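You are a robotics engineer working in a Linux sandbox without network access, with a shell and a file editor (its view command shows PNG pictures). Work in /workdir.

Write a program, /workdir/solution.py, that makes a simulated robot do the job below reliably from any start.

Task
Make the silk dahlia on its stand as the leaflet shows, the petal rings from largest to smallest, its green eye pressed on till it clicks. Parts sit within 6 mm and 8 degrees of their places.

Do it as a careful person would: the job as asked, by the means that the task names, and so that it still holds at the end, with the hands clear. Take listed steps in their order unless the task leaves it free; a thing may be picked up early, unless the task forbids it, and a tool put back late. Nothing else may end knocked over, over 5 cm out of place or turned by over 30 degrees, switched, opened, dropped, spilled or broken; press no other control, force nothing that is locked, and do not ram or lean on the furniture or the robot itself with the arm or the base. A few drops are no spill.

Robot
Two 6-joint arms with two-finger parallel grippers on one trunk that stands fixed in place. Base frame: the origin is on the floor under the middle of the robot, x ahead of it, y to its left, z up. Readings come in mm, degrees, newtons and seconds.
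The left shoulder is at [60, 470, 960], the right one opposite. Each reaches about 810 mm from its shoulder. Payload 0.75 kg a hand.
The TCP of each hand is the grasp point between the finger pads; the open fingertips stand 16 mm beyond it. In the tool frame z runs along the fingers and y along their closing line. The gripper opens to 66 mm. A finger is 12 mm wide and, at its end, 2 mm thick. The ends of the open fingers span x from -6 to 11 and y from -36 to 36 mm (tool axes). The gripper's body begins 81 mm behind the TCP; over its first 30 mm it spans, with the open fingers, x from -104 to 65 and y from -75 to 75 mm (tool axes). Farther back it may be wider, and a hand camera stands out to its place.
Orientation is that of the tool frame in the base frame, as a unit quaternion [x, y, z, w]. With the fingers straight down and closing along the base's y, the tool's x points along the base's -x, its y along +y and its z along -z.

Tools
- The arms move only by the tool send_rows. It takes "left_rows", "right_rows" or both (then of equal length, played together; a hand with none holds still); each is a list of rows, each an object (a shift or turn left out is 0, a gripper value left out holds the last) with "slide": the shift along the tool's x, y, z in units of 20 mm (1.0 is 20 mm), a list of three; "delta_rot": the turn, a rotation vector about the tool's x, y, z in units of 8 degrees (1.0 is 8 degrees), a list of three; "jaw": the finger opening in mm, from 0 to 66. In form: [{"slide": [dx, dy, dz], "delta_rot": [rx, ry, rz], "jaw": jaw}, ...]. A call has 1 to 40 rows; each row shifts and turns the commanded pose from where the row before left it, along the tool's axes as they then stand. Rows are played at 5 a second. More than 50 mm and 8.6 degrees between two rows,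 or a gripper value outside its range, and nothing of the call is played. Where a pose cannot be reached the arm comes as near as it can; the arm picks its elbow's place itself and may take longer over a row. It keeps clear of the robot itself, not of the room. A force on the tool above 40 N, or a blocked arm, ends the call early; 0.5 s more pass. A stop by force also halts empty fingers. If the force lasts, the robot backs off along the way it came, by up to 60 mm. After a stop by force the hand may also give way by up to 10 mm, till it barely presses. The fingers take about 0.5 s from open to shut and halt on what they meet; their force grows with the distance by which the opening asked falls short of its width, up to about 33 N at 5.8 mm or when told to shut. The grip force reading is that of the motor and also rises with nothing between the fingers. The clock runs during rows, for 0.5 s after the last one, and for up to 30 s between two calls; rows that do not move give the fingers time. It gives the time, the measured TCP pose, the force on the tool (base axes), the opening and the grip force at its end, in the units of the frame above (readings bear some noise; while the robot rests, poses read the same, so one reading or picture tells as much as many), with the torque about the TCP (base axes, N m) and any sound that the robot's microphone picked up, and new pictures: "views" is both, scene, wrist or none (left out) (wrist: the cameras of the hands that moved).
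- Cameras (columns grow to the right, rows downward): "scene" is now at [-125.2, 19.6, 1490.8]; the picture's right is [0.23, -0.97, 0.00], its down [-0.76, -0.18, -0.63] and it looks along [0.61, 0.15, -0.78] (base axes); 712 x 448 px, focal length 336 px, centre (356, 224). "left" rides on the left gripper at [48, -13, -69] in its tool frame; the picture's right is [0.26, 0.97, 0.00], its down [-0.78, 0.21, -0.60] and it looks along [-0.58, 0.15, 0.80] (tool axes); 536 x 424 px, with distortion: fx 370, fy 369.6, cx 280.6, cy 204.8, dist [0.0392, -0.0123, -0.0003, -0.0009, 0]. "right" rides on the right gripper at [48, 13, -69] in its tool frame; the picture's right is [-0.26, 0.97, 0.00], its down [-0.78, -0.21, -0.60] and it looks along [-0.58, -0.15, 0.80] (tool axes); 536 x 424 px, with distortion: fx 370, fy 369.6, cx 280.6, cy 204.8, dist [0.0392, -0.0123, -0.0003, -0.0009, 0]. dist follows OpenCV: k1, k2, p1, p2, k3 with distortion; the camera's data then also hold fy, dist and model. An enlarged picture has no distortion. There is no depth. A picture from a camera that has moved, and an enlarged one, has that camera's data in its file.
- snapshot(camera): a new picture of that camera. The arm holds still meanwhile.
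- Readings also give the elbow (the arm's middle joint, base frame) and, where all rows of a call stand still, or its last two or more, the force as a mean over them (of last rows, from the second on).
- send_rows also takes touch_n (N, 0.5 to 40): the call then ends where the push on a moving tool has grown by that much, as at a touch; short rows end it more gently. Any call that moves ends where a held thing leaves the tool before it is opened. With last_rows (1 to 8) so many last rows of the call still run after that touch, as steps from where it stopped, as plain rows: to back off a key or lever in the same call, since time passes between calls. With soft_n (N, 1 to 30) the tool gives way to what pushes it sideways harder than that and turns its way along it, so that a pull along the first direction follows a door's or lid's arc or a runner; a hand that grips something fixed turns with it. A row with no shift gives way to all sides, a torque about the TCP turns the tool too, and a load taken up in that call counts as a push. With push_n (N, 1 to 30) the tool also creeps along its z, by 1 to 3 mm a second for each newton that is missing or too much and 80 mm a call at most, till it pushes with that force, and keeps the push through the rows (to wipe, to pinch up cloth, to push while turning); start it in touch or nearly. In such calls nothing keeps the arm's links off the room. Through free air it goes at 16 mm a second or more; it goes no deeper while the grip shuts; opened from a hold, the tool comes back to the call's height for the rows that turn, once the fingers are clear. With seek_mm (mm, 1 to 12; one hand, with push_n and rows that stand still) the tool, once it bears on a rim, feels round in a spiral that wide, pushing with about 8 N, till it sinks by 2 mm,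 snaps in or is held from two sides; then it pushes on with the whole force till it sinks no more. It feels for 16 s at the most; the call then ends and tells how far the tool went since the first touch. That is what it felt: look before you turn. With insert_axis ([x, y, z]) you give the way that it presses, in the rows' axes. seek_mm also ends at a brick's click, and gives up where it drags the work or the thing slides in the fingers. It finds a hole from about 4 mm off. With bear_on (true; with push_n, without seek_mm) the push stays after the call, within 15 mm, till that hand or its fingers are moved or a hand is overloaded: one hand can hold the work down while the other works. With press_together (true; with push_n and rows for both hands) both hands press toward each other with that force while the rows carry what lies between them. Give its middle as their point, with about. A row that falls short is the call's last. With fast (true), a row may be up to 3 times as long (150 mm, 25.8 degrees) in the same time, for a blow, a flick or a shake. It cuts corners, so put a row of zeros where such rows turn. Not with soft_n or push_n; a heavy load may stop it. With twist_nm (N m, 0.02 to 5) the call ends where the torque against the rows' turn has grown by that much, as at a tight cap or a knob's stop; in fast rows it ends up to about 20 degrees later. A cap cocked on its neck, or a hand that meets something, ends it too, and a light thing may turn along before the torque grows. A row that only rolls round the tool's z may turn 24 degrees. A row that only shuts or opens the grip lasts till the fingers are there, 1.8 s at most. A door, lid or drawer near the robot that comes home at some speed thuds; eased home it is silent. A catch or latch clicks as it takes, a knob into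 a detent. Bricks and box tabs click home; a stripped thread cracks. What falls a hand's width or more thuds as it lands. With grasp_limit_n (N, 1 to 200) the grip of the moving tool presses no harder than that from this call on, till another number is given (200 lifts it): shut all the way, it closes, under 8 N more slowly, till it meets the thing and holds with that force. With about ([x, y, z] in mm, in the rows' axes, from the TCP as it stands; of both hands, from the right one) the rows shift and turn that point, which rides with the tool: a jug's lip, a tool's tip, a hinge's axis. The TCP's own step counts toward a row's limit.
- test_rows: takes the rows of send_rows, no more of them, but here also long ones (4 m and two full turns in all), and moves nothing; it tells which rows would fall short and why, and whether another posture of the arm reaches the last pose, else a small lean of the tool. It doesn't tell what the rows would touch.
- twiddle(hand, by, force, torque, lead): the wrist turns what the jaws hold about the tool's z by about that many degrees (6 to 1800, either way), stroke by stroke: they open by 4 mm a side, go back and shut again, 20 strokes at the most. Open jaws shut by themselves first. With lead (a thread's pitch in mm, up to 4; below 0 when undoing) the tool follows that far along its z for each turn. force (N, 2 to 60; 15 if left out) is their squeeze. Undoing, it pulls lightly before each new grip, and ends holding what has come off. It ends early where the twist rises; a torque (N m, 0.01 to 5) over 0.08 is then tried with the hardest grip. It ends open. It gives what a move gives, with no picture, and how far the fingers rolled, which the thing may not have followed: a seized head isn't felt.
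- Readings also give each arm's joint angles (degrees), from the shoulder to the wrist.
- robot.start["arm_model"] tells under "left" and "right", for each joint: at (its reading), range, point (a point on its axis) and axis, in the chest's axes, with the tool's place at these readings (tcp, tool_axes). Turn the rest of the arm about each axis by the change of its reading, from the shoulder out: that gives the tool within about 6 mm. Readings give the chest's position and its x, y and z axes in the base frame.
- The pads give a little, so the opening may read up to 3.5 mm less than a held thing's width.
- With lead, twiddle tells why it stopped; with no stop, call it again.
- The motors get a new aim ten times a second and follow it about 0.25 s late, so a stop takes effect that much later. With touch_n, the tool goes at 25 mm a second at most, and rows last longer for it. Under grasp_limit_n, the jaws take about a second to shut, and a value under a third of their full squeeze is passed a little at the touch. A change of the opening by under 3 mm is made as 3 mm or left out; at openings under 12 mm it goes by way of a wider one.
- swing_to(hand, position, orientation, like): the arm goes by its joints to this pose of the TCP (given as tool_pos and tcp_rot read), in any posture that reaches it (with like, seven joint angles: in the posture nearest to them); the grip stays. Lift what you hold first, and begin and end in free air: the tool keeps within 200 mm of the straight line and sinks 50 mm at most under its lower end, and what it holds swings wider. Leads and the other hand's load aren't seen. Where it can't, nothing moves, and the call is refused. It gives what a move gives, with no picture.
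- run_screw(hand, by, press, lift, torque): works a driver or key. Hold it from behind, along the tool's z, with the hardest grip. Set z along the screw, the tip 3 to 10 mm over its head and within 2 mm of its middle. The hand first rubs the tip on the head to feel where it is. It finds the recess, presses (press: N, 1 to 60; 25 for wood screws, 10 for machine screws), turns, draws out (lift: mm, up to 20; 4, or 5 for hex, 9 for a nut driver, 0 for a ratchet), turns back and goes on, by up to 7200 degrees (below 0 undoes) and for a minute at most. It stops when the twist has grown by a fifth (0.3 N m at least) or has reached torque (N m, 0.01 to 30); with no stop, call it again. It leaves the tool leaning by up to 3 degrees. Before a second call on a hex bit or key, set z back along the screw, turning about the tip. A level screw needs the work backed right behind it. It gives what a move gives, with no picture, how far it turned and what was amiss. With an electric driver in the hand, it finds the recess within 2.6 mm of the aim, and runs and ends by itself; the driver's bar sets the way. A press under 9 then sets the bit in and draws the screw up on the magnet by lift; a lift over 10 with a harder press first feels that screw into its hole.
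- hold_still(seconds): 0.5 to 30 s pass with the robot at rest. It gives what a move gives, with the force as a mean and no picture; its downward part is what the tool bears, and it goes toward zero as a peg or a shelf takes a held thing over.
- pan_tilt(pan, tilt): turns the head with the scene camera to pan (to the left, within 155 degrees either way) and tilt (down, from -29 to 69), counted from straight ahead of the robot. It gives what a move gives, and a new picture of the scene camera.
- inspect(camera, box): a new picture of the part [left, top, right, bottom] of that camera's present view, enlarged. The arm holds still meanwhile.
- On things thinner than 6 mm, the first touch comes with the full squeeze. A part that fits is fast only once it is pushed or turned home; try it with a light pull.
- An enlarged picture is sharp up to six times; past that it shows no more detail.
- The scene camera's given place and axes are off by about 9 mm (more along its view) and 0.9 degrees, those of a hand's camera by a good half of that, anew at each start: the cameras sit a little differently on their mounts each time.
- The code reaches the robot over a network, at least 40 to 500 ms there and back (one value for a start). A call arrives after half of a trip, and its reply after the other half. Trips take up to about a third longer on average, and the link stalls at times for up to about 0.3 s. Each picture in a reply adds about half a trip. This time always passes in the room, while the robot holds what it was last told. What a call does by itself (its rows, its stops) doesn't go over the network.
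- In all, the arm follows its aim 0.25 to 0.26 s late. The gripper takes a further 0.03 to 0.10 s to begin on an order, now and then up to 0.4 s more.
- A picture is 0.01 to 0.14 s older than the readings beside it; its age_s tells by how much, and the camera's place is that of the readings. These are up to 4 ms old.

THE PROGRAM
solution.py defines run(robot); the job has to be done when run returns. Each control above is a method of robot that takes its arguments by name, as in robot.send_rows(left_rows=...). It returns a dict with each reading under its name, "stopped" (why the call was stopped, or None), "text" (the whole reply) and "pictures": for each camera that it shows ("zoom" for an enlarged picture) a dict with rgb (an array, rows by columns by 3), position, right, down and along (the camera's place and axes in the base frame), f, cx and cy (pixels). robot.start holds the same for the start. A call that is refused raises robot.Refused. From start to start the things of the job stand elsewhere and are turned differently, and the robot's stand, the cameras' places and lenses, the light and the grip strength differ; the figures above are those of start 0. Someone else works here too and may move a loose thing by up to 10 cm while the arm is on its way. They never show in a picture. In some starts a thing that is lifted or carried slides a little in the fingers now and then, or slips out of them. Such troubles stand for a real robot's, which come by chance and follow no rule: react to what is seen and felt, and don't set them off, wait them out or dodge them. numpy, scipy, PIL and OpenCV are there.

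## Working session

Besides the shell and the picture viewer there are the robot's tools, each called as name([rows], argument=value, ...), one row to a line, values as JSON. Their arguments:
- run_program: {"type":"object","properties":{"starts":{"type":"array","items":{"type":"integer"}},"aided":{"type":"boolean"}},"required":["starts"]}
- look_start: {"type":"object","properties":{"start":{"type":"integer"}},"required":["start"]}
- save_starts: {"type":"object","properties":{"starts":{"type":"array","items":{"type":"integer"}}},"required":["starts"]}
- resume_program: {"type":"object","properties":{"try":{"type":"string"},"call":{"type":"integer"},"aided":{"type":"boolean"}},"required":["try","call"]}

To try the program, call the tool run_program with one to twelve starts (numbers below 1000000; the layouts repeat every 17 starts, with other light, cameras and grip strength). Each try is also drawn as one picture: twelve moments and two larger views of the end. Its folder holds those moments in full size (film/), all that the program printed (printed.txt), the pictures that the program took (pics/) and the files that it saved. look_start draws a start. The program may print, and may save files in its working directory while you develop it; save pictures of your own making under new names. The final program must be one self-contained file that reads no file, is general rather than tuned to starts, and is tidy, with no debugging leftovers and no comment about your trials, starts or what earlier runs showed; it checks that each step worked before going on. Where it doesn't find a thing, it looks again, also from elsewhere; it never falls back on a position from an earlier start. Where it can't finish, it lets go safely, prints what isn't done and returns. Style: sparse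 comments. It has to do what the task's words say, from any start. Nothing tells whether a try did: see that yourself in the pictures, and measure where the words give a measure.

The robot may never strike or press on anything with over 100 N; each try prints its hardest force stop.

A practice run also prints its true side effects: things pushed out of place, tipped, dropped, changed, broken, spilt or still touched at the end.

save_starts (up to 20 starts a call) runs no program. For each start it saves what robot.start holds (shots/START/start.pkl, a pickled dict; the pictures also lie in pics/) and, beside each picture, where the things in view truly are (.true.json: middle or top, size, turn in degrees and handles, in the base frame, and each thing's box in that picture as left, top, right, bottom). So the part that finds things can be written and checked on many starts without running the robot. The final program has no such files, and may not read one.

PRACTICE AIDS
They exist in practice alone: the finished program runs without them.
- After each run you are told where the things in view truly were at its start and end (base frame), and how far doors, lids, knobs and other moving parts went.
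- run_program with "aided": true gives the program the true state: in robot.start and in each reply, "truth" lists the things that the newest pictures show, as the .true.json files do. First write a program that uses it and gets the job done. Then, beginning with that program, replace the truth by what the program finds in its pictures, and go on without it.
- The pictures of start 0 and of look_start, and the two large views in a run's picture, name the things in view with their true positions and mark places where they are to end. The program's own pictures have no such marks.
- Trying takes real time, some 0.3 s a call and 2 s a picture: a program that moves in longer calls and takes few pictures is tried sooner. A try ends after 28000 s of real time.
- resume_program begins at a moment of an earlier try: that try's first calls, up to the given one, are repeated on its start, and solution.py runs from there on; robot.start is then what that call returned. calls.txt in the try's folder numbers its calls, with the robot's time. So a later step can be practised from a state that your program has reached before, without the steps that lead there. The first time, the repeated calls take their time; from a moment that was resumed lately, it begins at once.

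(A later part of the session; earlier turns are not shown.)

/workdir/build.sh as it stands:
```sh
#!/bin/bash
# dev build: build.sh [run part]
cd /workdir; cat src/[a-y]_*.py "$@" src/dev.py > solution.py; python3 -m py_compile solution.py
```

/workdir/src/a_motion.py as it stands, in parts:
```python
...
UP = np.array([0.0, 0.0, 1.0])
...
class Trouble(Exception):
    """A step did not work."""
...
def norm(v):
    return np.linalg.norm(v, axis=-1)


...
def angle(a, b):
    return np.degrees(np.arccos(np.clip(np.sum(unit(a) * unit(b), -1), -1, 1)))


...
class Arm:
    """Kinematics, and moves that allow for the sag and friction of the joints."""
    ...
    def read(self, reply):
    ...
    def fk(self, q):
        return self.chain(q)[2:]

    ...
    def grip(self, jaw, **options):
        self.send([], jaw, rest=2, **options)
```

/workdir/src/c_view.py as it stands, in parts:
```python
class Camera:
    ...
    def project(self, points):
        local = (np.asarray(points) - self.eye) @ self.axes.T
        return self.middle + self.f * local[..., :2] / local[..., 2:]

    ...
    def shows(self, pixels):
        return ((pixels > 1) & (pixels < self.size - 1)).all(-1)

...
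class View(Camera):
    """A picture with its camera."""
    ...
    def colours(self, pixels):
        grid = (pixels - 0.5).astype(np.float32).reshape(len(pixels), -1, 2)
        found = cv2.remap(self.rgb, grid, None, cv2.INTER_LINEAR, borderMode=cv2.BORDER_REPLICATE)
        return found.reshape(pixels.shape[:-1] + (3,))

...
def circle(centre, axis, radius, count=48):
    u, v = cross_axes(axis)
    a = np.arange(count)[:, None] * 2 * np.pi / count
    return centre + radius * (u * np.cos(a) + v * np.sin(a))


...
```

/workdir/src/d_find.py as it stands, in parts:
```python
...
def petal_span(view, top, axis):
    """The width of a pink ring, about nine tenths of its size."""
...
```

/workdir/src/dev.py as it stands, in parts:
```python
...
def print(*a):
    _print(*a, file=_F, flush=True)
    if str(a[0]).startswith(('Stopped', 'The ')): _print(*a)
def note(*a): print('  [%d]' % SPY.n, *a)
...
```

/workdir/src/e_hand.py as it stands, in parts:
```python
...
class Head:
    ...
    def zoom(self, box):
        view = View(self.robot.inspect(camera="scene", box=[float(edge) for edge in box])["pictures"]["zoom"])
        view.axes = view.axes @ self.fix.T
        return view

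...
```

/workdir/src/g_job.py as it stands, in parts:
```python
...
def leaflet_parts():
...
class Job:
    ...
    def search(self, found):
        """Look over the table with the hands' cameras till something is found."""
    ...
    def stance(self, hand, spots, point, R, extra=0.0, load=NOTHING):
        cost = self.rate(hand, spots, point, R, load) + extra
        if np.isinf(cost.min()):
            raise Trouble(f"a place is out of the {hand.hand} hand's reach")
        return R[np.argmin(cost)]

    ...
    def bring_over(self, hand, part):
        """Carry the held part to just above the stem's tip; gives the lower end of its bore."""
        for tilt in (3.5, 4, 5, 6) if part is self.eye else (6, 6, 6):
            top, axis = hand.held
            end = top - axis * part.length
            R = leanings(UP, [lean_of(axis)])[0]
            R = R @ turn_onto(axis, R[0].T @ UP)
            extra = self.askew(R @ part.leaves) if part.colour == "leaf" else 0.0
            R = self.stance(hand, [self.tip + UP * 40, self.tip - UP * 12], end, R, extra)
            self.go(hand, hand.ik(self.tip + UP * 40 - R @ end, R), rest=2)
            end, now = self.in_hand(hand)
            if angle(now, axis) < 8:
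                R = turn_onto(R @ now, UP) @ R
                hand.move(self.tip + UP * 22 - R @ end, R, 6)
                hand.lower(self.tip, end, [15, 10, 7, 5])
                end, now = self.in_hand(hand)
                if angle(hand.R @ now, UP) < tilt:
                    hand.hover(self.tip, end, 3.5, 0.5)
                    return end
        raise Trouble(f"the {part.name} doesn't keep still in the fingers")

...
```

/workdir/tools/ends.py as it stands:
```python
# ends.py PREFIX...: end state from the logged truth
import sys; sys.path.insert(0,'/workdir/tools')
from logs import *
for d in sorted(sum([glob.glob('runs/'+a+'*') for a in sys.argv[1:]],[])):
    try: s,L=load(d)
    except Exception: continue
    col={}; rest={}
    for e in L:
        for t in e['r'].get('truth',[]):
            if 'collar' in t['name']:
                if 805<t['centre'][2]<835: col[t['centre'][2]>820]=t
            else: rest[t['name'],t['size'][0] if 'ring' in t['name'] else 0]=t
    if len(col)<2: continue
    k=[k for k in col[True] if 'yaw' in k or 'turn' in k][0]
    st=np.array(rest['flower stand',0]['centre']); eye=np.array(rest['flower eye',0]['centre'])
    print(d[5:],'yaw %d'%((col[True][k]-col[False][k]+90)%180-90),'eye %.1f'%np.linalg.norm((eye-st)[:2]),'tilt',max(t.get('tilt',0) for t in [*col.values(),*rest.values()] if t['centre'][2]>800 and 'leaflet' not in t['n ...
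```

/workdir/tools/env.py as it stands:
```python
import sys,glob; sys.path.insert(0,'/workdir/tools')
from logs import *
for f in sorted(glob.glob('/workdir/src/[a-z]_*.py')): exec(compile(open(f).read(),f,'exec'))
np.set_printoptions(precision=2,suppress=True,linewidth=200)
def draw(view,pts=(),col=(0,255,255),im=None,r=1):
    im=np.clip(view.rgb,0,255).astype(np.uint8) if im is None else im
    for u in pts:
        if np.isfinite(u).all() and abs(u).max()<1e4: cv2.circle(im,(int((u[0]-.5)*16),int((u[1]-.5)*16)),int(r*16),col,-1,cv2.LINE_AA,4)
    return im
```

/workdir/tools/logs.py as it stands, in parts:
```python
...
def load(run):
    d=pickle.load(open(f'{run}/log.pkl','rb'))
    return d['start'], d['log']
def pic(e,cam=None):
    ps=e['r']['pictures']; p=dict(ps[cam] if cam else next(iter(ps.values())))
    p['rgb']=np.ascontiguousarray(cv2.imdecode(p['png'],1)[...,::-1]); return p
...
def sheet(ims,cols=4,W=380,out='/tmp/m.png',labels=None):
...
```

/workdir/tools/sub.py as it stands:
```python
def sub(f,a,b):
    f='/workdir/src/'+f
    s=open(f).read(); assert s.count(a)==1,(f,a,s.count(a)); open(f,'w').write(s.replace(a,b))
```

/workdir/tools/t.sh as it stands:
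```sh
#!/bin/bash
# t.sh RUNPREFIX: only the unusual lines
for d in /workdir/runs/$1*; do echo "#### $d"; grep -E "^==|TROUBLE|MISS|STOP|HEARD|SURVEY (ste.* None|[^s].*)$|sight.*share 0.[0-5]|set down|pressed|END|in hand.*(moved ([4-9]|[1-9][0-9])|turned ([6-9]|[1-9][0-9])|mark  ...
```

```bash
cd /workdir; cp solution.py /tmp/sol_061.py; tools/t.sh 061 120 | grep -v pressed | grep -v "put_on \['eye" | head -100; python3 tools/ends.py 061 | cut -c1-150; ls runs/001* runs/002* | head -30
```

```text
#### /workdir/runs/061_start131
== set_stem []
  [162] MISS
== put_on ['calyx']
  [340] in hand [ 1.25 -0.31 15.06] moved 5.0 turned 1.0 lean 35.8 side 0.0 seen 37.0 0.2 mark 0.97 12.2
  [717] TROUBLE the eye has moved
END calls 804 cpu 76
#### /workdir/runs/061_start132
== put_on ['62 mm ring']
  [544] in hand [ 2.81 -6.27 25.33] moved 6.5 turned 19.1 lean 49.8 side 15.8 seen 50.1 15.9 mark 0.97 53.9
  [688] TROUBLE the eye has moved
  [706] NOTE stand moved [-22.34  -4.56   0.  ] [-0.05 -0.04  0.  ]
END calls 761 cpu 75
#### /workdir/runs/061_start133
  [17] SURVEY eye None None
== align []
  [129] SURVEY eye None None
  [721] TROUBLE the grip on the eye is poor
END calls 802 cpu 84
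#### /workdir/runs/061_start134
END calls 745 cpu 70
#### /workdir/runs/061_start135
END calls 751 cpu 73
#### /workdir/runs/061_start136
== set_stem []
  [139] NOTE the stem's foot is not to be seen
== put_on ['82 mm ring']
  [536] TROUBLE the 82 mm ring has to be taken anew
  [538] set down 82 mm ring [425.5   50.5  744.59] tilt 1
END calls 822 cpu 82
#### /workdir/runs/061_start137
  [699] TROUBLE the eye has to be taken anew
  [704] set down eye [ 425.5  -174.5   749.11] tilt 100
  [728] NOTE stand moved [-26.47  -2.57   0.  ] [-0.52  0.13  0.  ]
END calls 785 cpu 96
#### /workdir/runs/061_start138
END calls 738 cpu 71
061_start131 yaw 0 eye 4.1 tilt 4 | 061_start132 yaw 5 eye 3.6 tilt 1 | 061_start133 yaw -9 eye 3.6 tilt 1 | 061_start134 yaw 6 eye 3.6 tilt 1 | 061_s
runs/002_start0:
calls.txt
film
film.png
pics
printed.txt
solution.pyls: cannot access 'runs/001*': No such file or directory
```

```bash
cd /workdir && ls runs/002_start0/pics | head -20; cat runs/002_start0/calls.txt | head -20; ls *.png 2>/dev/null | head
```

```text
000_left.json
000_left.png
000_right.json
000_right.png
000_scene.json
000_scene.png
002_scene.json
002_scene.png
003_zoom.json
003_zoom.png
004_zoom.json
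004_zoom.png
005_zoom.json
005_zoom.png
006_zoom.json
006_zoom.png
007_zoom.json
007_zoom.png
008_zoom.json
008_zoom.png
1 1.9 s swing_to
2 2.1 s snapshot
3 2.3 s inspect
4 2.6 s inspect
5 2.9 s inspect
6 3.1 s inspect
7 3.4 s inspect
8 3.7 s inspect
9 3.9 s inspect
10 4.2 s inspect
```

```bash
cd /workdir && python3 - <<'E'
import sys; sys.path.insert(0,'tools')
from logs import *
ims=[cv2.imread(f)[...,::-1] for f in sorted(glob.glob('runs/002_start0/pics/*zoom.png'))]
sheet(ims,cols=3,W=470,labels=list(range(3,20)))
E
```

```text
(no output)
```

View /tmp/m.png

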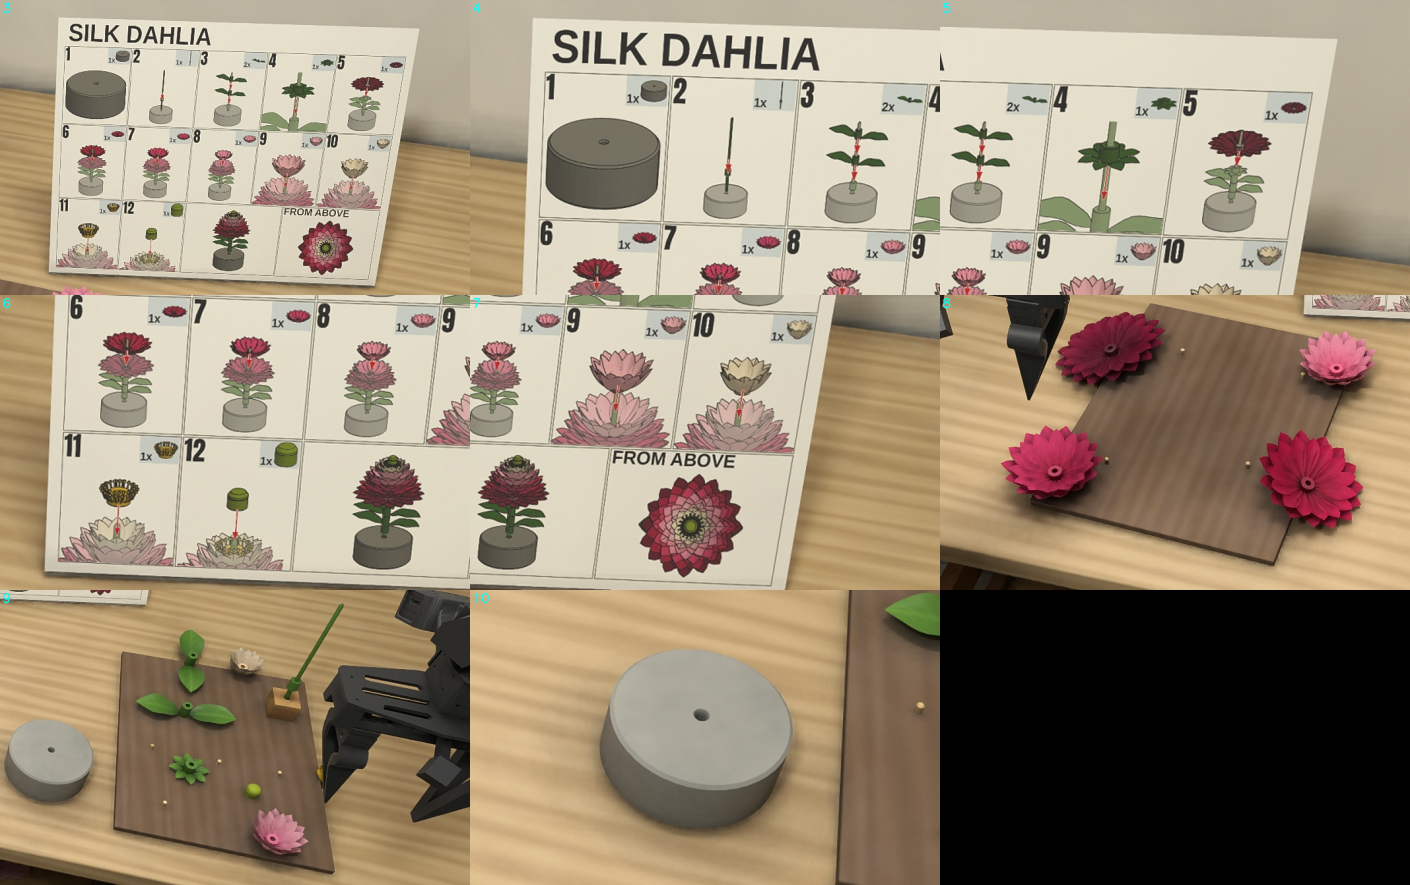

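```bash
cd /workdir && python3 - <<'E'
import sys; sys.path.insert(0,'tools')
from logs import *
import re
for d in sorted(glob.glob('runs/06[01]*')):
    txt=open(d+'/notes.txt').read()
    s,L=load(d)
    m=re.search(r"== put_on \['second leaf collar'\](.*?)\[(\d+)\] down ",txt,re.S); n=int(m.group(2))
    m2=re.search(r"== put_on \['second leaf collar'\].*?\[(\d+)\] at ",txt,re.S); g=int(m2.group(1))
    def yaws(e):
        return sorted([(t['centre'][2],t.get('turn',t.get('yaw'))) for t in e['r'].get('truth',[]) if 'collar' in t['name']])
    def diff(k):
        y=yaws(L[k-1]); 
        return '%3d'%((y[1][1]-y[0][1]+90)%180-90) if len(y)==2 else ' - '
    first=[yaws(e)[0][1] for e in L[g+4:] if len(yaws(e))==2]
    print(d[5:], 'over',diff(n-12),'down',diff(n),'rel',diff(n+1),diff(n+2),diff(n+4),'+100',diff(n+60),'end',diff(len(L)-3), 'first collar',first[0],first[-1], 'grasp',[yaws(L[k-1]) for k in (g,g+3)] if 0 else '')
E
```

```text
060_start119 over   0 down  -2 rel  -2  -2  -2 +100  -2 end  -1 first collar 144.0 143.0 grasp 
060_start120 over   1 down   2 rel   2   2   2 +100   2 end   1 first collar -122.0 -118.0 grasp 
060_start125 over  -3 down  -3 rel   5   5   5 +100   5 end   5 first collar -70.0 -67.0 grasp 
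060_start126 over   0 down   1 rel   1   1   1 +100   0 end   0 first collar -29.0 -35.0 grasp 
060_start127 over  -1 down  -5 rel  -6  -6  -6 +100  -6 end  -6 first collar -71.0 -64.0 grasp 
060_start128 over  -1 down  -1 rel  -1  -1  -1 +100  -1 end  -2 first collar -41.0 -44.0 grasp 
060_start129 over   1 down   2 rel   2   2   2 +100   3 end   2 first collar -31.0 -45.0 grasp 
060_start130 over  -3 down  -2 rel  -2  -2  -2 +100  -1 end   0 first collar -22.0 -36.0 grasp 
061_start131 over   1 down   2 rel   2   2   2 +100   2 end   0 first collar 94.0 92.0 grasp 
061_start132 over  -1 down   5 rel   5   5   5 +100   5 end   5 first collar -60.0 -61.0 grasp 
061_start133 over  -6 down  -6 rel  -6  -6  -6 +100  -6 end  -9 first collar 159.0 164.0 grasp 
061_start134 over   6 down   6 rel   6   6   6 +100   7 end   6 first collar -46.0 -42.0 grasp 
061_start135 over   2 down   4 rel   4   4   4 +100   4 end   5 first collar -10.0 -22.0 grasp 
061_start136 over   1 down   2 rel   2   2   2 +100   2 end   1 first collar 138.0 141.0 grasp 
061_start137 over  -3 down  -1 rel  -1  -1  -1 +100  -1 end   0 first collar -113.0 -119.0 grasp 
061_start138 over  -3 down  -4 rel  -4  -4  -4 +100  -4 end  -4 first collar -21.0 -19.0 grasp 
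```

```bash
cd /workdir && python3 - <<'E'
import sys; sys.path.insert(0,'tools')
from sub import sub
sub('g_job.py',"""            R = self.stance(hand, [self.tip + UP * 40, self.tip - UP * 12], end, R, extra)
""","""            R = self.stance(hand, [self.tip + UP * 40, self.tip - UP * 12], end, R, extra)
            if part.colour == "leaf" and self.leaves is not None: note('askew', angle(R @ part.leaves, self.leaves))
""")
E
cat > tools/drop.py <<'E'


import random as _random
_follow = Arm.follow
_doomed = set(_random.sample(range(12), 2))
_names = ["stem"] + [p.name for p in leaflet_parts()]
def follow(self, path, jaw=None, **options):
    part = getattr(self, 'load', None)
    if part and _names.index(part.name) in _doomed and len(path) > 6 and norm(self.fk(np.array(path)[-1])[0] - self.p) > 90:
        _doomed.discard(_names.index(part.name))
        k = _random.randint(1, len(path))
        _follow(self, path[:k], jaw)
        note('NOTE DROP', part.name, self.p)
        self.grip(min(self.width + 9, 66)); self.grip(0)
        raise Trouble("test drop")
    return _follow(self, path, jaw, **options)
Arm.follow = follow
E
./build.sh tools/drop.py
```

```text
(no output)
```

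run_program(starts=[139,140,141,142,143,144,145,146], aided=true)

```text
start 139: the program ran to its end; ended at 1487 s after 866 calls; force stops 0; side effects: none; picture: runs/062_start139/film.png
truly, at the start (base frame, mm): flower stand middle [493.0, 19.0, 760.0], turned -158.0 degrees; dahlia stem middle [552.0, -358.0, 837.0], turned -90.0 degrees; dahlia leaf collar middle [331.0, -362.0, 757.0], turned -92.0 degrees; dahlia leaf collar middle [609.0, -172.0, 757.0], turned 76.0 degrees; dahlia calyx middle [495.0, -223.0, 754.0], turned -100.0 degrees; petal ring middle [528.0, 413.0, 753.0], turned 37.0 degrees; petal ring middle [399.0, 179.0, 758.0], turned 96.0 degrees; petal ring middle [328.0, 416.0, 759.0], turned 157.0 degrees; petal ring middle [550.0, 214.0, 761.0], turned -90.0 degrees; petal ring middle [317.0, -190.0, 762.0], turned -174.0 degrees; petal ring middle [626.0, -331.0, 754.0], turned -90.0 degrees; stamen crown middle [555.0, -305.0, 755.0], turned 24.0 degrees; flower eye middle [477.0, -354.0, 755.0], turned -81.0 degrees; dahlia trimmings board middle [465.0, -280.0, 757.0], turned -90.0 degrees; dahlia parts board middle [465.0, 290.0, 747.0], turned -90.0 degrees
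truly, at the end (base frame, mm): flower stand middle [493.0, 19.0, 760.0], turned -158.0 degrees; dahlia leaf collar middle [492.0, 18.0, 811.0], turned 132.0 degrees; dahlia leaf collar middle [492.0, 17.0, 829.0], turned 133.0 degrees; petal ring middle [492.0, 17.0, 856.0], turned -105.0 degrees; petal ring middle [492.0, 17.0, 869.0], turned -143.0 degrees; petal ring middle [492.0, 16.0, 881.0], turned 15.0 degrees; petal ring middle [492.0, 16.0, 891.0], turned 172.0 degrees; petal ring middle [492.0, 16.0, 900.0], turned -7.0 degrees; petal ring middle [492.0, 16.0, 907.0], turned -97.0 degrees; stamen crown middle [492.0, 16.0, 911.0], turned 160.0 degrees; flower eye middle [491.0, 16.0, 921.0], turned 50.0 degrees; dahlia parts board middle [464.0, 291.0, 747.0], turned -90.0 degrees; dahlia trimmings board middle [465.0, -280.0, 757.0], turned -90.0 degrees

start 140: the program ran to its end; ended at 1516 s after 963 calls; force stops 0; side effects: none; picture: runs/062_start140/film.png
truly, at the start (base frame, mm): flower stand middle [424.0, 57.0, 760.0], turned -79.0 degrees; dahlia stem middle [552.0, -358.0, 837.0], turned -90.0 degrees; dahlia leaf collar middle [331.0, -198.0, 757.0], turned -51.0 degrees; dahlia leaf collar middle [630.0, -363.0, 750.0], turned 121.0 degrees; dahlia calyx middle [499.0, -215.0, 754.0], turned -71.0 degrees; petal ring middle [497.0, 380.0, 754.0], turned -93.0 degrees; petal ring middle [308.0, 212.0, 758.0], turned 86.0 degrees; petal ring middle [322.0, 419.0, 760.0], turned -175.0 degrees; petal ring middle [446.0, 227.0, 761.0], turned 35.0 degrees; petal ring middle [592.0, -167.0, 762.0], turned -107.0 degrees; petal ring middle [377.0, -298.0, 760.0], turned -77.0 degrees; stamen crown middle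 [534.0, -398.0, 755.0], turned -158.0 degrees; flower eye middle [480.0, -369.0, 755.0], turned 17.0 degrees; dahlia parts board middle [446.0, 306.0, 747.0], turned -93.0 degrees; dahlia trimmings board middle [465.0, -280.0, 757.0], turned -90.0 degrees
truly, at the end (base frame, mm): flower stand middle [424.0, 57.0, 760.0], turned -79.0 degrees; dahlia leaf collar middle [424.0, 55.0, 811.0], turned 157.0 degrees; dahlia leaf collar middle [424.0, 55.0, 829.0], turned 151.0 degrees; petal ring middle [423.0, 54.0, 856.0], turned 25.0 degrees; petal ring middle [424.0, 54.0, 869.0], turned -137.0 degrees; petal ring middle [423.0, 54.0, 881.0], turned -111.0 degrees; petal ring middle [423.0, 53.0, 891.0], turned 85.0 degrees; petal ring middle [423.0, 53.0, 900.0], turned -22.0 degrees; petal ring middle [424.0, 53.0, 907.0], turned 140.0 degrees; stamen crown middle [423.0, 53.0, 911.0], turned 177.0 degrees; flower eye middle [423.0, 53.0, 921.0], turned 21.0 degrees; dahlia parts board middle [446.0, 306.0, 747.0], turned -93.0 degrees; dahlia trimmings board middle [465.0, -280.0, 757.0], turned -90.0 degrees

start 141: the program ran to its end; ended at 1513 s after 879 calls; force stops 0; side effects: none; picture: runs/062_start141/film.png
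truly, at the start (base frame, mm): flower stand middle [405.0, -38.0, 760.0], turned -141.0 degrees; dahlia stem middle [558.0, -400.0, 837.0], turned -89.0 degrees; dahlia leaf collar middle [516.0, -283.0, 757.0], turned -89.0 degrees; dahlia leaf collar middle [583.0, -281.0, 757.0], turned -89.0 degrees; dahlia calyx middle [447.0, -244.0, 754.0], turned -89.0 degrees; petal ring middle [580.0, 367.0, 754.0], turned 178.0 degrees; petal ring middle [378.0, 138.0, 758.0], turned 118.0 degrees; petal ring middle [408.0, 365.0, 760.0], turned 174.0 degrees; petal ring middle [559.0, 180.0, 761.0], turned -61.0 degrees; petal ring middle [305.0, -257.0, 756.0], turned 18.0 degrees; petal ring middle [366.0, -424.0, 760.0], turned -12.0 degrees; stamen crown middle [465.0, -462.0, 747.0], turned -39.0 degrees; flower eye middle [514.0, -370.0, 755.0], turned 52.0 degrees; dahlia trimmings board middle [469.0, -324.0, 757.0], turned -89.0 degrees; dahlia parts board middle [448.0, 256.0, 747.0], turned -88.0 degrees; dahlia leaflet middle [756.0, -17.0, 873.0], turned -88.0 degrees
truly, at the end (base frame, mm): flower stand middle [405.0, -38.0, 760.0], turned -141.0 degrees; dahlia leaf collar middle [405.0, -39.0, 811.0], turned 49.0 degrees; dahlia leaf collar middle [405.0, -40.0, 829.0], turned 49.0 degrees; petal ring middle [405.0, -40.0, 856.0], turned -133.0 degrees; petal ring middle [405.0, -40.0, 869.0], turned -127.0 degrees; petal ring middle [405.0, -40.0, 881.0], turned -74.0 degrees; petal ring middle [405.0, -41.0, 891.0], turned -107.0 degrees; petal ring middle [405.0, -41.0, 900.0], turned -60.0 degrees; petal ring middle [405.0, -41.0, 907.0], turned 144.0 degrees; stamen crown middle [405.0, -41.0, 911.0], turned 109.0 degrees; flower eye middle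 [405.0, -41.0, 921.0], turned -80.0 degrees; dahlia trimmings board middle [468.0, -324.0, 757.0], turned -89.0 degrees; dahlia parts board middle [448.0, 256.0, 747.0], turned -88.0 degrees

start 142: the program ran to its end; ended at 1556 s after 1011 calls; force stops 0; side effects: none; picture: runs/062_start142/film.png
truly, at the start (base frame, mm): flower stand middle [440.0, -38.0, 760.0], turned -58.0 degrees; dahlia stem middle [552.0, -358.0, 837.0], turned -90.0 degrees; dahlia leaf collar middle [513.0, -240.0, 757.0], turned -90.0 degrees; dahlia leaf collar middle [594.0, -199.0, 757.0], turned -117.0 degrees; dahlia calyx middle [445.0, -200.0, 754.0], turned -90.0 degrees; petal ring middle [625.0, 350.0, 748.0], turned 108.0 degrees; petal ring middle [327.0, 261.0, 758.0], turned 83.0 degrees; petal ring middle [446.0, 400.0, 760.0], turned 42.0 degrees; petal ring middle [447.0, 242.0, 761.0], turned 71.0 degrees; petal ring middle [312.0, -147.0, 755.0], turned 174.0 degrees; petal ring middle [627.0, -315.0, 754.0], turned -18.0 degrees; stamen crown middle [591.0, -390.0, 755.0], turned 95.0 degrees; flower eye middle [452.0, -376.0, 755.0], turned 25.0 degrees; dahlia trimmings board middle [465.0, -280.0, 757.0], turned -90.0 degrees; dahlia parts board middle [450.0, 331.0, 747.0], turned -94.0 degrees
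truly, at the end (base frame, mm): flower stand middle [440.0, -38.0, 760.0], turned -58.0 degrees; dahlia leaf collar middle [439.0, -39.0, 811.0], turned -62.0 degrees; dahlia leaf collar middle [441.0, -39.0, 829.0], turned -66.0 degrees; petal ring middle [441.0, -40.0, 856.0], turned 72.0 degrees; petal ring middle [440.0, -40.0, 869.0], turned -95.0 degrees; petal ring middle [441.0, -40.0, 881.0], turned 163.0 degrees; petal ring middle [440.0, -40.0, 891.0], turned 150.0 degrees; petal ring middle [440.0, -41.0, 900.0], turned 173.0 degrees; petal ring middle [441.0, -41.0, 907.0], turned -97.0 degrees; stamen crown middle [441.0, -41.0, 911.0], turned 118.0 degrees; flower eye middle [440.0, -41.0, 921.0], turned -29.0 degrees; dahlia parts board middle [450.0, 331.0, 747.0], turned -94.0 degrees; dahlia trimmings board middle [464.0, -280.0, 757.0], turned -90.0 degrees

start 143: the program ran to its end; ended at 1251 s after 740 calls; force stops 0; side effects: none; picture: runs/062_start143/film.png
truly, at the start (base frame, mm): flower stand middle [414.0, 54.0, 760.0], turned -13.0 degrees; dahlia stem middle [602.0, -308.0, 837.0], turned -90.0 degrees; dahlia leaf collar middle [569.0, -196.0, 757.0], turned 77.0 degrees; dahlia leaf collar middle [630.0, -190.0, 757.0], turned -90.0 degrees; dahlia calyx middle [495.0, -150.0, 754.0], turned -90.0 degrees; petal ring middle [661.0, 471.0, 754.0], turned -36.0 degrees; petal ring middle [476.0, 274.0, 758.0], turned 125.0 degrees; petal ring middle [484.0, 468.0, 760.0], turned -73.0 degrees; petal ring middle [360.0, 418.0, 754.0], turned -19.0 degrees; petal ring middle [385.0, -97.0, 755.0], turned 111.0 degrees; petal ring middle [411.0, -363.0, 753.0], turned 60.0 degrees; stamen crown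 middle [459.0, -254.0, 755.0], turned -123.0 degrees; flower eye middle [641.0, -313.0, 755.0], turned 131.0 degrees; dahlia trimmings board middle [515.0, -230.0, 757.0], turned -90.0 degrees; dahlia parts board middle [531.0, 381.0, 747.0], turned -90.0 degrees
truly, at the end (base frame, mm): flower stand middle [414.0, 54.0, 760.0], turned -13.0 degrees; dahlia stem middle [415.0, 53.0, 835.0], turned 83.0 degrees; dahlia leaf collar middle [415.0, 53.0, 829.0], turned 112.0 degrees; dahlia leaf collar middle [415.0, 53.0, 811.0], turned -68.0 degrees; petal ring middle [416.0, 53.0, 856.0], turned -117.0 degrees; petal ring middle [416.0, 53.0, 869.0], turned 132.0 degrees; petal ring middle [416.0, 53.0, 881.0], turned 148.0 degrees; petal ring middle [407.0, 364.0, 761.0], turned -15.0 degrees; petal ring middle [385.0, -97.0, 755.0], turned 111.0 degrees; petal ring middle [410.0, -363.0, 753.0], turned 61.0 degrees; stamen crown middle [459.0, -254.0, 755.0], turned -123.0 degrees; dahlia parts board middle [531.0, 381.0, 747.0], turned -90.0 degrees
Stopped, as a smaller ring lies where the 82 mm ring was expected. Not in place: 82 mm ring, 62 mm ring, 48 mm ring, stamen crown, eye.

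start 144: the program ran to its end; ended at 565 s after 316 calls; force stops 0; side effects: none; picture: runs/062_start144/film.png
truly, at the start (base frame, mm): flower stand middle [469.0, -54.0, 760.0], turned -163.0 degrees; dahlia stem middle [552.0, -358.0, 837.0], turned -90.0 degrees; dahlia leaf collar middle [513.0, -240.0, 757.0], turned -90.0 degrees; dahlia leaf collar middle [613.0, -176.0, 757.0], turned 93.0 degrees; dahlia calyx middle [441.0, -162.0, 754.0], turned 95.0 degrees; petal ring middle [590.0, 420.0, 754.0], turned -49.0 degrees; petal ring middle [424.0, 172.0, 756.0], turned 95.0 degrees; petal ring middle [330.0, 310.0, 760.0], turned 22.0 degrees; petal ring middle [594.0, 184.0, 761.0], turned 129.0 degrees; petal ring middle [355.0, -181.0, 762.0], turned 101.0 degrees; petal ring middle [459.0, -412.0, 754.0], turned 140.0 degrees; stamen crown middle [621.0, -350.0, 752.0], turned 120.0 degrees; flower eye middle [369.0, -290.0, 755.0], turned 102.0 degrees; dahlia parts board middle [474.0, 300.0, 747.0], turned -89.0 degrees; dahlia trimmings board middle [465.0, -280.0, 757.0], turned -90.0 degrees; dahlia leaflet middle [778.0, 9.0, 873.0], turned -91.0 degrees
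truly, at the end (base frame, mm): flower stand middle [469.0, -54.0, 760.0], turned -163.0 degrees; dahlia stem middle [489.0, -131.0, 749.0], turned -52.0 degrees; dahlia leaf collar middle [513.0, -240.0, 757.0], turned -90.0 degrees; dahlia leaf collar middle [613.0, -176.0, 757.0], turned 93.0 degrees; dahlia calyx middle [442.0, -163.0, 756.0], turned 94.0 degrees; petal ring middle [590.0, 420.0, 754.0], turned -49.0 degrees; petal ring middle [424.0, 172.0, 756.0], turned 95.0 degrees; petal ring middle [330.0, 310.0, 760.0], turned 22.0 degrees; petal ring middle [594.0, 184.0, 761.0], turned 129.0 degrees; petal ring middle [355.0, -181.0, 762.0], turned 101.0 degrees; petal ring middle [459.0, -412.0, 754.0], turned 140.0 degrees; stamen crown middle [621.0, -350.0, 752.0], turned 120.0 degrees; flower eye middle [369.0, -290.0, 755.0], turned 102.0 degrees; dahlia parts board middle [474.0, 300.0, 747.0], turned -89.0 degrees
Stopped, as a place is out of the right hand's reach. Not in place: stem, first leaf collar, second leaf collar, calyx, 124 mm ring, 110 mm ring, 96 mm ring, 82 mm ring, 62 mm ring, 48 mm ring, stamen crown, eye.

start 145: the program ran to its end; ended at 1661 s after 999 calls; force stops 0; side effects: none; picture: runs/062_start145/film.png
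truly, at the start (base frame, mm): flower stand middle [457.0, -10.0, 760.0], turned 129.0 degrees; dahlia stem middle [558.0, -321.0, 837.0], turned -91.0 degrees; dahlia leaf collar middle [521.0, -202.0, 757.0], turned -91.0 degrees; dahlia leaf collar middle [588.0, -203.0, 757.0], turned -91.0 degrees; dahlia calyx middle [453.0, -161.0, 754.0], turned -91.0 degrees; petal ring middle [547.0, 394.0, 754.0], turned -87.0 degrees; petal ring middle [397.0, 243.0, 758.0], turned -65.0 degrees; petal ring middle [367.0, 434.0, 760.0], turned -52.0 degrees; petal ring middle [580.0, 260.0, 761.0], turned 171.0 degrees; petal ring middle [336.0, -147.0, 762.0], turned 101.0 degrees; petal ring middle [608.0, -351.0, 760.0], turned -51.0 degrees; stamen crown middle [394.0, -346.0, 755.0], turned -153.0 degrees; flower eye middle [361.0, -231.0, 755.0], turned 22.0 degrees; dahlia trimmings board middle [472.0, -241.0, 757.0], turned -91.0 degrees; dahlia parts board middle [468.0, 334.0, 747.0], turned -87.0 degrees
truly, at the end (base frame, mm): flower stand middle [457.0, -10.0, 760.0], turned 129.0 degrees; dahlia leaf collar middle [458.0, -10.0, 811.0], turned -77.0 degrees; dahlia leaf collar middle [459.0, -10.0, 829.0], turned -77.0 degrees; petal ring middle [459.0, -11.0, 856.0], turned -19.0 degrees; petal ring middle [459.0, -10.0, 869.0], turned 80.0 degrees; petal ring middle [459.0, -11.0, 881.0], turned 104.0 degrees; petal ring middle [460.0, -11.0, 891.0], turned 106.0 degrees; petal ring middle [460.0, -11.0, 900.0], turned -158.0 degrees; petal ring middle [460.0, -11.0, 907.0], turned -33.0 degrees; stamen crown middle [460.0, -11.0, 911.0], turned 102.0 degrees; flower eye middle [460.0, -11.0, 921.0], turned 144.0 degrees; dahlia parts board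 middle [468.0, 334.0, 747.0], turned -87.0 degrees

start 146: the program ran to its end; ended at 1602 s after 964 calls; force stops 0; side effects: none; picture: runs/062_start146/film.png
truly, at the start (base frame, mm): flower stand middle [467.0, 85.0, 760.0], turned 151.0 degrees; dahlia stem middle [555.0, -283.0, 837.0], turned -96.0 degrees; dahlia leaf collar middle [529.0, -161.0, 757.0], turned -96.0 degrees; dahlia leaf collar middle [595.0, -168.0, 757.0], turned -96.0 degrees; dahlia calyx middle [323.0, -116.0, 750.0], turned 93.0 degrees; petal ring middle [558.0, 495.0, 754.0], turned -89.0 degrees; petal ring middle [348.0, 314.0, 758.0], turned 106.0 degrees; petal ring middle [340.0, 507.0, 760.0], turned -24.0 degrees; petal ring middle [481.0, 334.0, 761.0], turned 122.0 degrees; petal ring middle [333.0, -201.0, 762.0], turned 72.0 degrees; petal ring middle [393.0, -319.0, 754.0], turned -158.0 degrees; stamen crown middle [459.0, -306.0, 755.0], turned 175.0 degrees; flower eye middle [589.0, -255.0, 755.0], turned 40.0 degrees; dahlia trimmings board middle [477.0, -196.0, 757.0], turned -96.0 degrees; dahlia parts board middle [434.0, 401.0, 747.0], turned -87.0 degrees; dahlia leaflet middle [770.0, 138.0, 873.0], turned -94.0 degrees
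truly, at the end (base frame, mm): flower stand middle [467.0, 85.0, 760.0], turned 151.0 degrees; dahlia leaf collar middle [466.0, 86.0, 811.0], turned -44.0 degrees; dahlia leaf collar middle [466.0, 86.0, 829.0], turned -41.0 degrees; petal ring middle [466.0, 87.0, 856.0], turned -121.0 degrees; petal ring middle [466.0, 87.0, 869.0], turned -167.0 degrees; petal ring middle [466.0, 87.0, 881.0], turned 67.0 degrees; petal ring middle [465.0, 88.0, 891.0], turned 2.0 degrees; petal ring middle [466.0, 88.0, 900.0], turned -113.0 degrees; petal ring middle [466.0, 88.0, 907.0], turned 10.0 degrees; stamen crown middle [466.0, 88.0, 911.0], turned 90.0 degrees; flower eye middle [465.0, 88.0, 921.0], turned -34.0 degrees; dahlia parts board middle [434.0, 401.0, 747.0], turned -87.0 degrees
```

```bash
cd /workdir; grep -h -E "DROP|askew" runs/062*/notes.txt | cut -c1-70 | paste - - - | head -12; awk '/^== put_on \[.82 mm/{f=1} f{print}' runs/062_start143/notes.txt | head -40 | cut -c1-150; echo; awk '/^== set_stem/{f=1} f{print}' runs/062_start144/notes.txt | head -24 | cut -c1-150
```

```text
  [310] askew 1.800993910204684	  [552] NOTE DROP 82 mm ring [535.29 123.27 958.38]	  [673] NOTE DROP 62 mm ring [ 483.18    3.18 1028.91]
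  [332] askew 0.8022709348103614	  [494] NOTE DROP 110 mm ring [315.18 214.06 999.33]	  [873] NOTE DROP eye [467.51 -92.72 965.23]
  [255] askew 179.44725162182	  [305] NOTE DROP calyx [ 455.25 -246.95  823.99]	  [544] NOTE DROP 96 mm ring [464.22 171.8  956.06]
  [270] askew 0.586661941561389	  [554] NOTE DROP 82 mm ring [459.75 167.77 983.98]	  [731] NOTE DROP 48 mm ring [ 632.6  -306.44  918.29]
  [270] askew 1.170318457261532	  [569] NOTE DROP 82 mm ring [412.51 370.33 945.74]	  [138] NOTE DROP stem [ 513.59 -180.72  948.43]
  [263] askew 1.858688553450461	  [264] NOTE DROP second leaf collar [441.16  -8.51 985.39]	  [327] askew 178.91017387990686
  [385] NOTE DROP calyx [451.6  -19.12 993.16]	  [290] askew 1.7309197438450046	  [500] NOTE DROP 96 mm ring [401.96 471.25 934.75]
  [758] NOTE DROP stamen crown [ 465.3  -295.92  918.22]		
== put_on ['82 mm ring']
  [495]    view [-2.12 -1.18 -6.25] tilt 3 8 mark 1.00
  [498]    view [-2.36 -1.89 -5.81] tilt 3 66 mark 1.00
  [499] TROUBLE a smaller ring lies where the 82 mm ring was expected
  [516] SURVEY 82 mm ring [360.96 421.92 757.  ] [386.81 -93.4  757.  ]
  [516] SURVEY 62 mm ring [386.   -93.15 757.  ] [363.46 421.62 757.  ]
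  [522]    view [ 0.67 -3.37 -4.64] tilt 24 28 mark 1.00
  [525]    view [ 0.71 -3.78 -5.24] tilt 24 74 mark 1.00
  [526] TROUBLE a smaller ring lies where the 82 mm ring was expected
  [543] SURVEY 82 mm ring [386.81 -93.4  757.  ] [360.72 422.22 757.  ]
  [543] SURVEY 62 mm ring [363.46 421.62 757.  ] [385.94 -93.22 757.  ]
  [549]    view [-1.76 -1.72 -6.09] tilt 4 7 mark 0.99
  [552]    view [-1.71 -2.18 -6.01] tilt 3 59 mark 1.00
  [563] at [-0.15 -0.2  -0.61] up 0.5 [-0.9 -0.2  5.5] tilt 5 lean 27
  [566] in hand [ 3.03 -0.32 12.91] moved 0.8 turned 0.6 lean 26.3 side 0.0 seen 24.0 -0.5 mark 0.80 13.0
  [566]    covered 4.9 reached 6.5
  [568] in hand [ 3.19 -0.35 12.66] moved 0.3 turned 0.5 lean 25.8 side 0.0 seen 24.5 -0.5 mark 0.80 13.0
  [569] NOTE DROP 82 mm ring [412.51 370.33 945.74]
  [570] HEARD thud
  [571] TROUBLE test drop
  [590] top 82 mm ring dz -8.2 miss 0.0 share 0.47
  [596] top 82 mm ring dz -8.8 miss 0.1 share 0.51
  [602] top 82 mm ring dz -8.2 miss 0.1 share 0.53
  [608] top 82 mm ring dz -8.6 miss 0.1 share 0.49
  [618]    view [-7.26 -4.83  1.17] tilt 2 7 mark 1.00
  [621]    view [-7.41 -4.99  1.57] tilt 0 67 mark 1.00
  [622] TROUBLE a smaller ring lies where the 82 mm ring was expected
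  [645]    view [-7.03 -4.62  1.47] tilt 3 6 mark 1.00
  [648]    view [-7.52 -5.05  1.47] tilt 0 67 mark 1.00
  [649] TROUBLE a smaller ring lies where the 82 mm ring was expected
  [666] SURVEY 82 mm ring [413.21 371.58 757.  ] [386.8  -93.38 757.  ]
  [666] SURVEY 62 mm ring [385.97 -93.25 757.  ] [409.88 363.6  757.  ]
  [673]    view [ 0.96 -3.6  -4.61] tilt 24 29 mark 1.00
  [676]    view [ 0.56 -3.86 -5.11] tilt 24 72 mark 1.00
  [677] TROUBLE a smaller ring lies where the 82 mm ring was expected
  [694] SURVEY 82 mm ring [386.8  -93.38 757.  ] [413.2  371.58 757.  ]
  [694] SURVEY 62 mm ring [409.88 363.6  757.  ] [385.96 -93.25 757.  ]
  [700]    view [-7.17 -4.99  1.45] tilt 5 2 mark 1.00
  [703]    view [-7.33 -5.08  1.44] tilt 0 65 mark 1.00
  [704] TROUBLE a smaller ring lies where the 82 mm ring was expected

== set_stem []
  [133] stem [ 0.07 -0.53 -3.37]
  [135] stem in hand [20.25 -0.16 -4.13] 3.6
  [137] stem in hand [20.28  0.45 -4.24] 3.7
  [138] NOTE DROP stem [ 513.59 -180.72  948.43]
  [140] TROUBLE test drop
  [157] leaflet [ 747.86    7.95   66.   1005.  ]
  [163] outline 3 [543.2  -65.17 743.14] [ 0.64  0.77 -0.07] off 3.45
  [163] TROUBLE the stem is not where it was seen
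  [181] leaflet [ 747.86    7.95   66.   1005.  ]
  [187] outline 3 [540.91 -71.12 744.3 ] [ 0.69  0.72 -0.11] off 5.67
  [187] TROUBLE the stem is not where it was seen
  [205] leaflet [ 747.86    7.95   66.   1005.  ]
  [211] outline 3 [541.97 -70.57 743.84] [ 0.69  0.71 -0.13] off 5.13
  [211] TROUBLE the stem is not where it was seen
  [229] leaflet [ 747.86    7.95   66.   1005.  ]
  [235] outline 3 [544.07 -73.43 736.48] [ 0.7   0.69 -0.18] off 5.36
  [235] TROUBLE the stem is not where it was seen
  [253] leaflet [ 747.86    7.95   66.   1005.  ]
  [253] SURVEY stem [ 454.8  -185.01  748.  ] [ 485.47 -139.5   748.  ]
  [259] outline 3 [540.66 -61.58 744.95] [ 0.61  0.79 -0.06] off 1.85
  [259] TROUBLE a place is out of the right hand's reach
  [277] leaflet [ 747.86    7.95   66.   1005.  ]
  [277] SURVEY stem [ 485.47 -139.5   748.  ] [ 454.8  -185.01  748.  ]
```

```bash
cd /workdir && cat > tools/spans.py <<'E'
import sys; sys.path.insert(0,'/workdir/tools')
from env import *
import re, pickle, os
data=[]
for d in sorted(glob.glob('/workdir/runs/04[6-9]*')+glob.glob('/workdir/runs/05[01]*')+glob.glob('/workdir/runs/06*')):
    if not os.path.exists(d+'/log.pkl'): continue
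    txt=open(d+'/notes.txt').read(); s,L=load(d)
    for m in re.finditer(r"== put_on \['(124|110|96|82|62) mm ring'\](.*?)(?===|\Z)",txt,re.S):
        for n in map(int,re.findall(r"\[(\d+)\]    view",m.group(2))):
            a,b=L[n-1],L[n]
            if b['call']!='inspect' or 'bore' not in a or 'bore' in b: continue
            eye,axes,args,(poses,mark)=a['bore'][-1]
            T=[t for t in a['r'].get('truth',[]) if t['name']=='petal ring']
            if not T: continue
            t=min(T,key=lambda t:norm(np.array(t['centre'])-poses[0][0]))
            top,axis=min(poses,key=lambda p:abs(angle(p[1],UP)-t.get('tilt',0)))
            data.append(dict(run=d[-12:],n=n+1,size=t['size'][0],want=int(m.group(1)),e={'r':{'pictures':b['r']['pictures']}},eye=eye,axes=axes,top=top,axis=axis))
pickle.dump(data,open('/tmp/spans.pkl','wb')); print(len(data))
E
python3 tools/spans.py; cat > /tmp/sp.py <<'E'
import sys; sys.path.insert(0,'/workdir/tools')
from env import *
import pickle
D=pickle.load(open('/tmp/spans.pkl','rb'))
def V(x):
    v=View(pic(x['e'])); v.eye,v.axes=x['eye'],x['axes']; return v
if __name__=='__main__':
    for x in D: x['span']=petal_span(V(x),x['top'],x['axis'])
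    for size in sorted({x['size'] for x in D}):
        print(size,np.sort([x['span'] for x in D if x['size']==size]).astype(int))
    bad=sorted([x for x in D],key=lambda x:x['span']/x['size'])[:12]
    sheet([draw(V(x),V(x).project(circle(x['top'],x['axis'],x['span']/2,48))) for x in bad],cols=4,W=340,labels=['%s %d %d'%(x['run'],x['size'],x['span']) for x in bad])
E
python3 /tmp/sp.py
```

```text
249
62.0 [50 50 54 54 56 57 57 57 57 57 58 58 58 58 58 58 59 60 60 60 60]
82.0 [70 70 70 72 72 72 73 73 74 74 74 76 76 76 76 76 76 76 76 77 77 77 77 77 77 77 77 78 78 78 78 78 78 78 78 78 78 78 78 79 79 79 79 79 79 79 79 79 80 80 80 80 80 80 80 80 80 80 80 80 80 80 80 80 81 82]
96.0 [87 88 88 88 88 89 90 90 90 90 90 90 90 91 91 92 92 92 92 92 92 92 92 92 92 92 92 92 92 92 92 92 92 92 92 93 93 93 93 93 93 94 94 94 94 94 94 94 94 94 94 94 94 95]
110.0 [100 101 102 102 102 102 102 103 103 103 103 103 104 104 104 104 104 104 104 104 104 104 104 104 104 105 106 106 106 106 106 106 106 106 106 106 106 106 106 106 106 106 106 107 107 108 108 108 108
 108 108 108 108 108 108]
124.0 [110 110 112 112 112 112 112 112 112 112 112 112 112 112 112 112 112 112 112 112 112 112 112 112 112 112 112 112 112 112 112 112 112 112 112 112 112 112 113 113 114 114 114 114 114 114 114 114 114
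 114 114 114 116]
```

View /tmp/m.png

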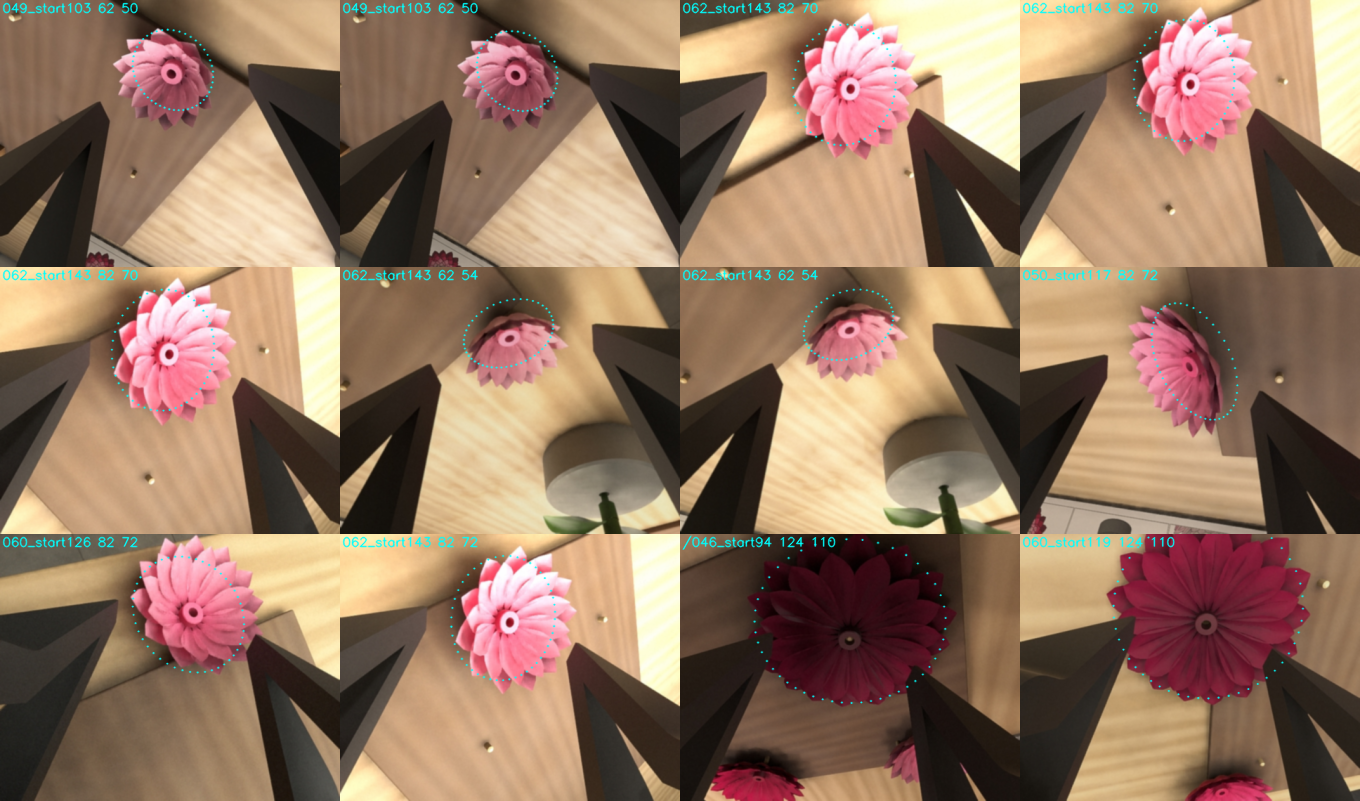

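```bash
cd /workdir && cat > /tmp/sp2.py <<'E'
import sys; sys.path.insert(0,'/tmp')
from sp import *
def span(view, top, axis, pct, fill):
    radii = np.arange(15, 85)
    pixels = view.project(top + circle(0, axis, 1, 96)[:, None] * radii[:, None])
    red, green, blue = np.moveaxis(view.colours(pixels), -1, 0)
    pink = (red + blue - 2 * green) / (red + green + blue + 10)
    inside = pink >= 0.6 * np.percentile(pink[:, 5], 25)
    if fill: inside = ndimage.maximum_filter1d(inside, 5, 1, origin=-2)
    ends = np.argmax(~inside, 1)
    seen = view.shows(pixels[np.arange(96), ends]) & (ends > 0)
    return 2 * np.percentile(radii[ends[seen]],pct) if seen.any() else 2 * radii[-1]
sizes=[124,110,96,82,62]; rims=[3,11,15,17,19]
for x in D: x['v']=V(x)
for k,pct,fill in ((0,50,0),(0.7,50,0),(0.7,65,0),(0.7,75,0),(1,75,0),(0.7,85,0),(0.7,65,1)):
    out=[]
    for i in range(4):
        f=lambda s:[span(x['v'],x['top']+x['axis']*rims[i]*k,x['axis'],pct,fill) for x in D if x['size']==s]
        a,b=f(sizes[i]),f(sizes[i+1]); out.append('%d: %.0f-%.0f | %.0f'%(sizes[i],min(a),max(a),max(b)))
    print(k,pct,fill,'   '.join(out))
E
python3 /tmp/sp2.py
```

```text
0 50 0 124: 110-116 | 108   110: 100-108 | 95   96: 87-95 | 82   82: 70-82 | 60
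0.7 50 0 124: 108-114 | 106   110: 96-100 | 90   96: 85-88 | 76   82: 63-76 | 56
0.7 65 0 124: 112-116 | 112   110: 99-102 | 92   96: 88-90 | 78   82: 74-78 | 60
0.7 75 0 124: 112-118 | 120   110: 100-104 | 100   96: 90-92 | 84   82: 76-80 | 62
1 75 0 124: 112-116 | 117   110: 98-102 | 92   96: 86-90 | 80   82: 68-78 | 60
0.7 85 0 124: 114-120 | 126   110: 102-106 | 108   96: 90-94 | 88   82: 78-82 | 64
0.7 65 1 124: 112-116 | 112   110: 100-102 | 92   96: 88-90 | 80   82: 76-78 | 60
```

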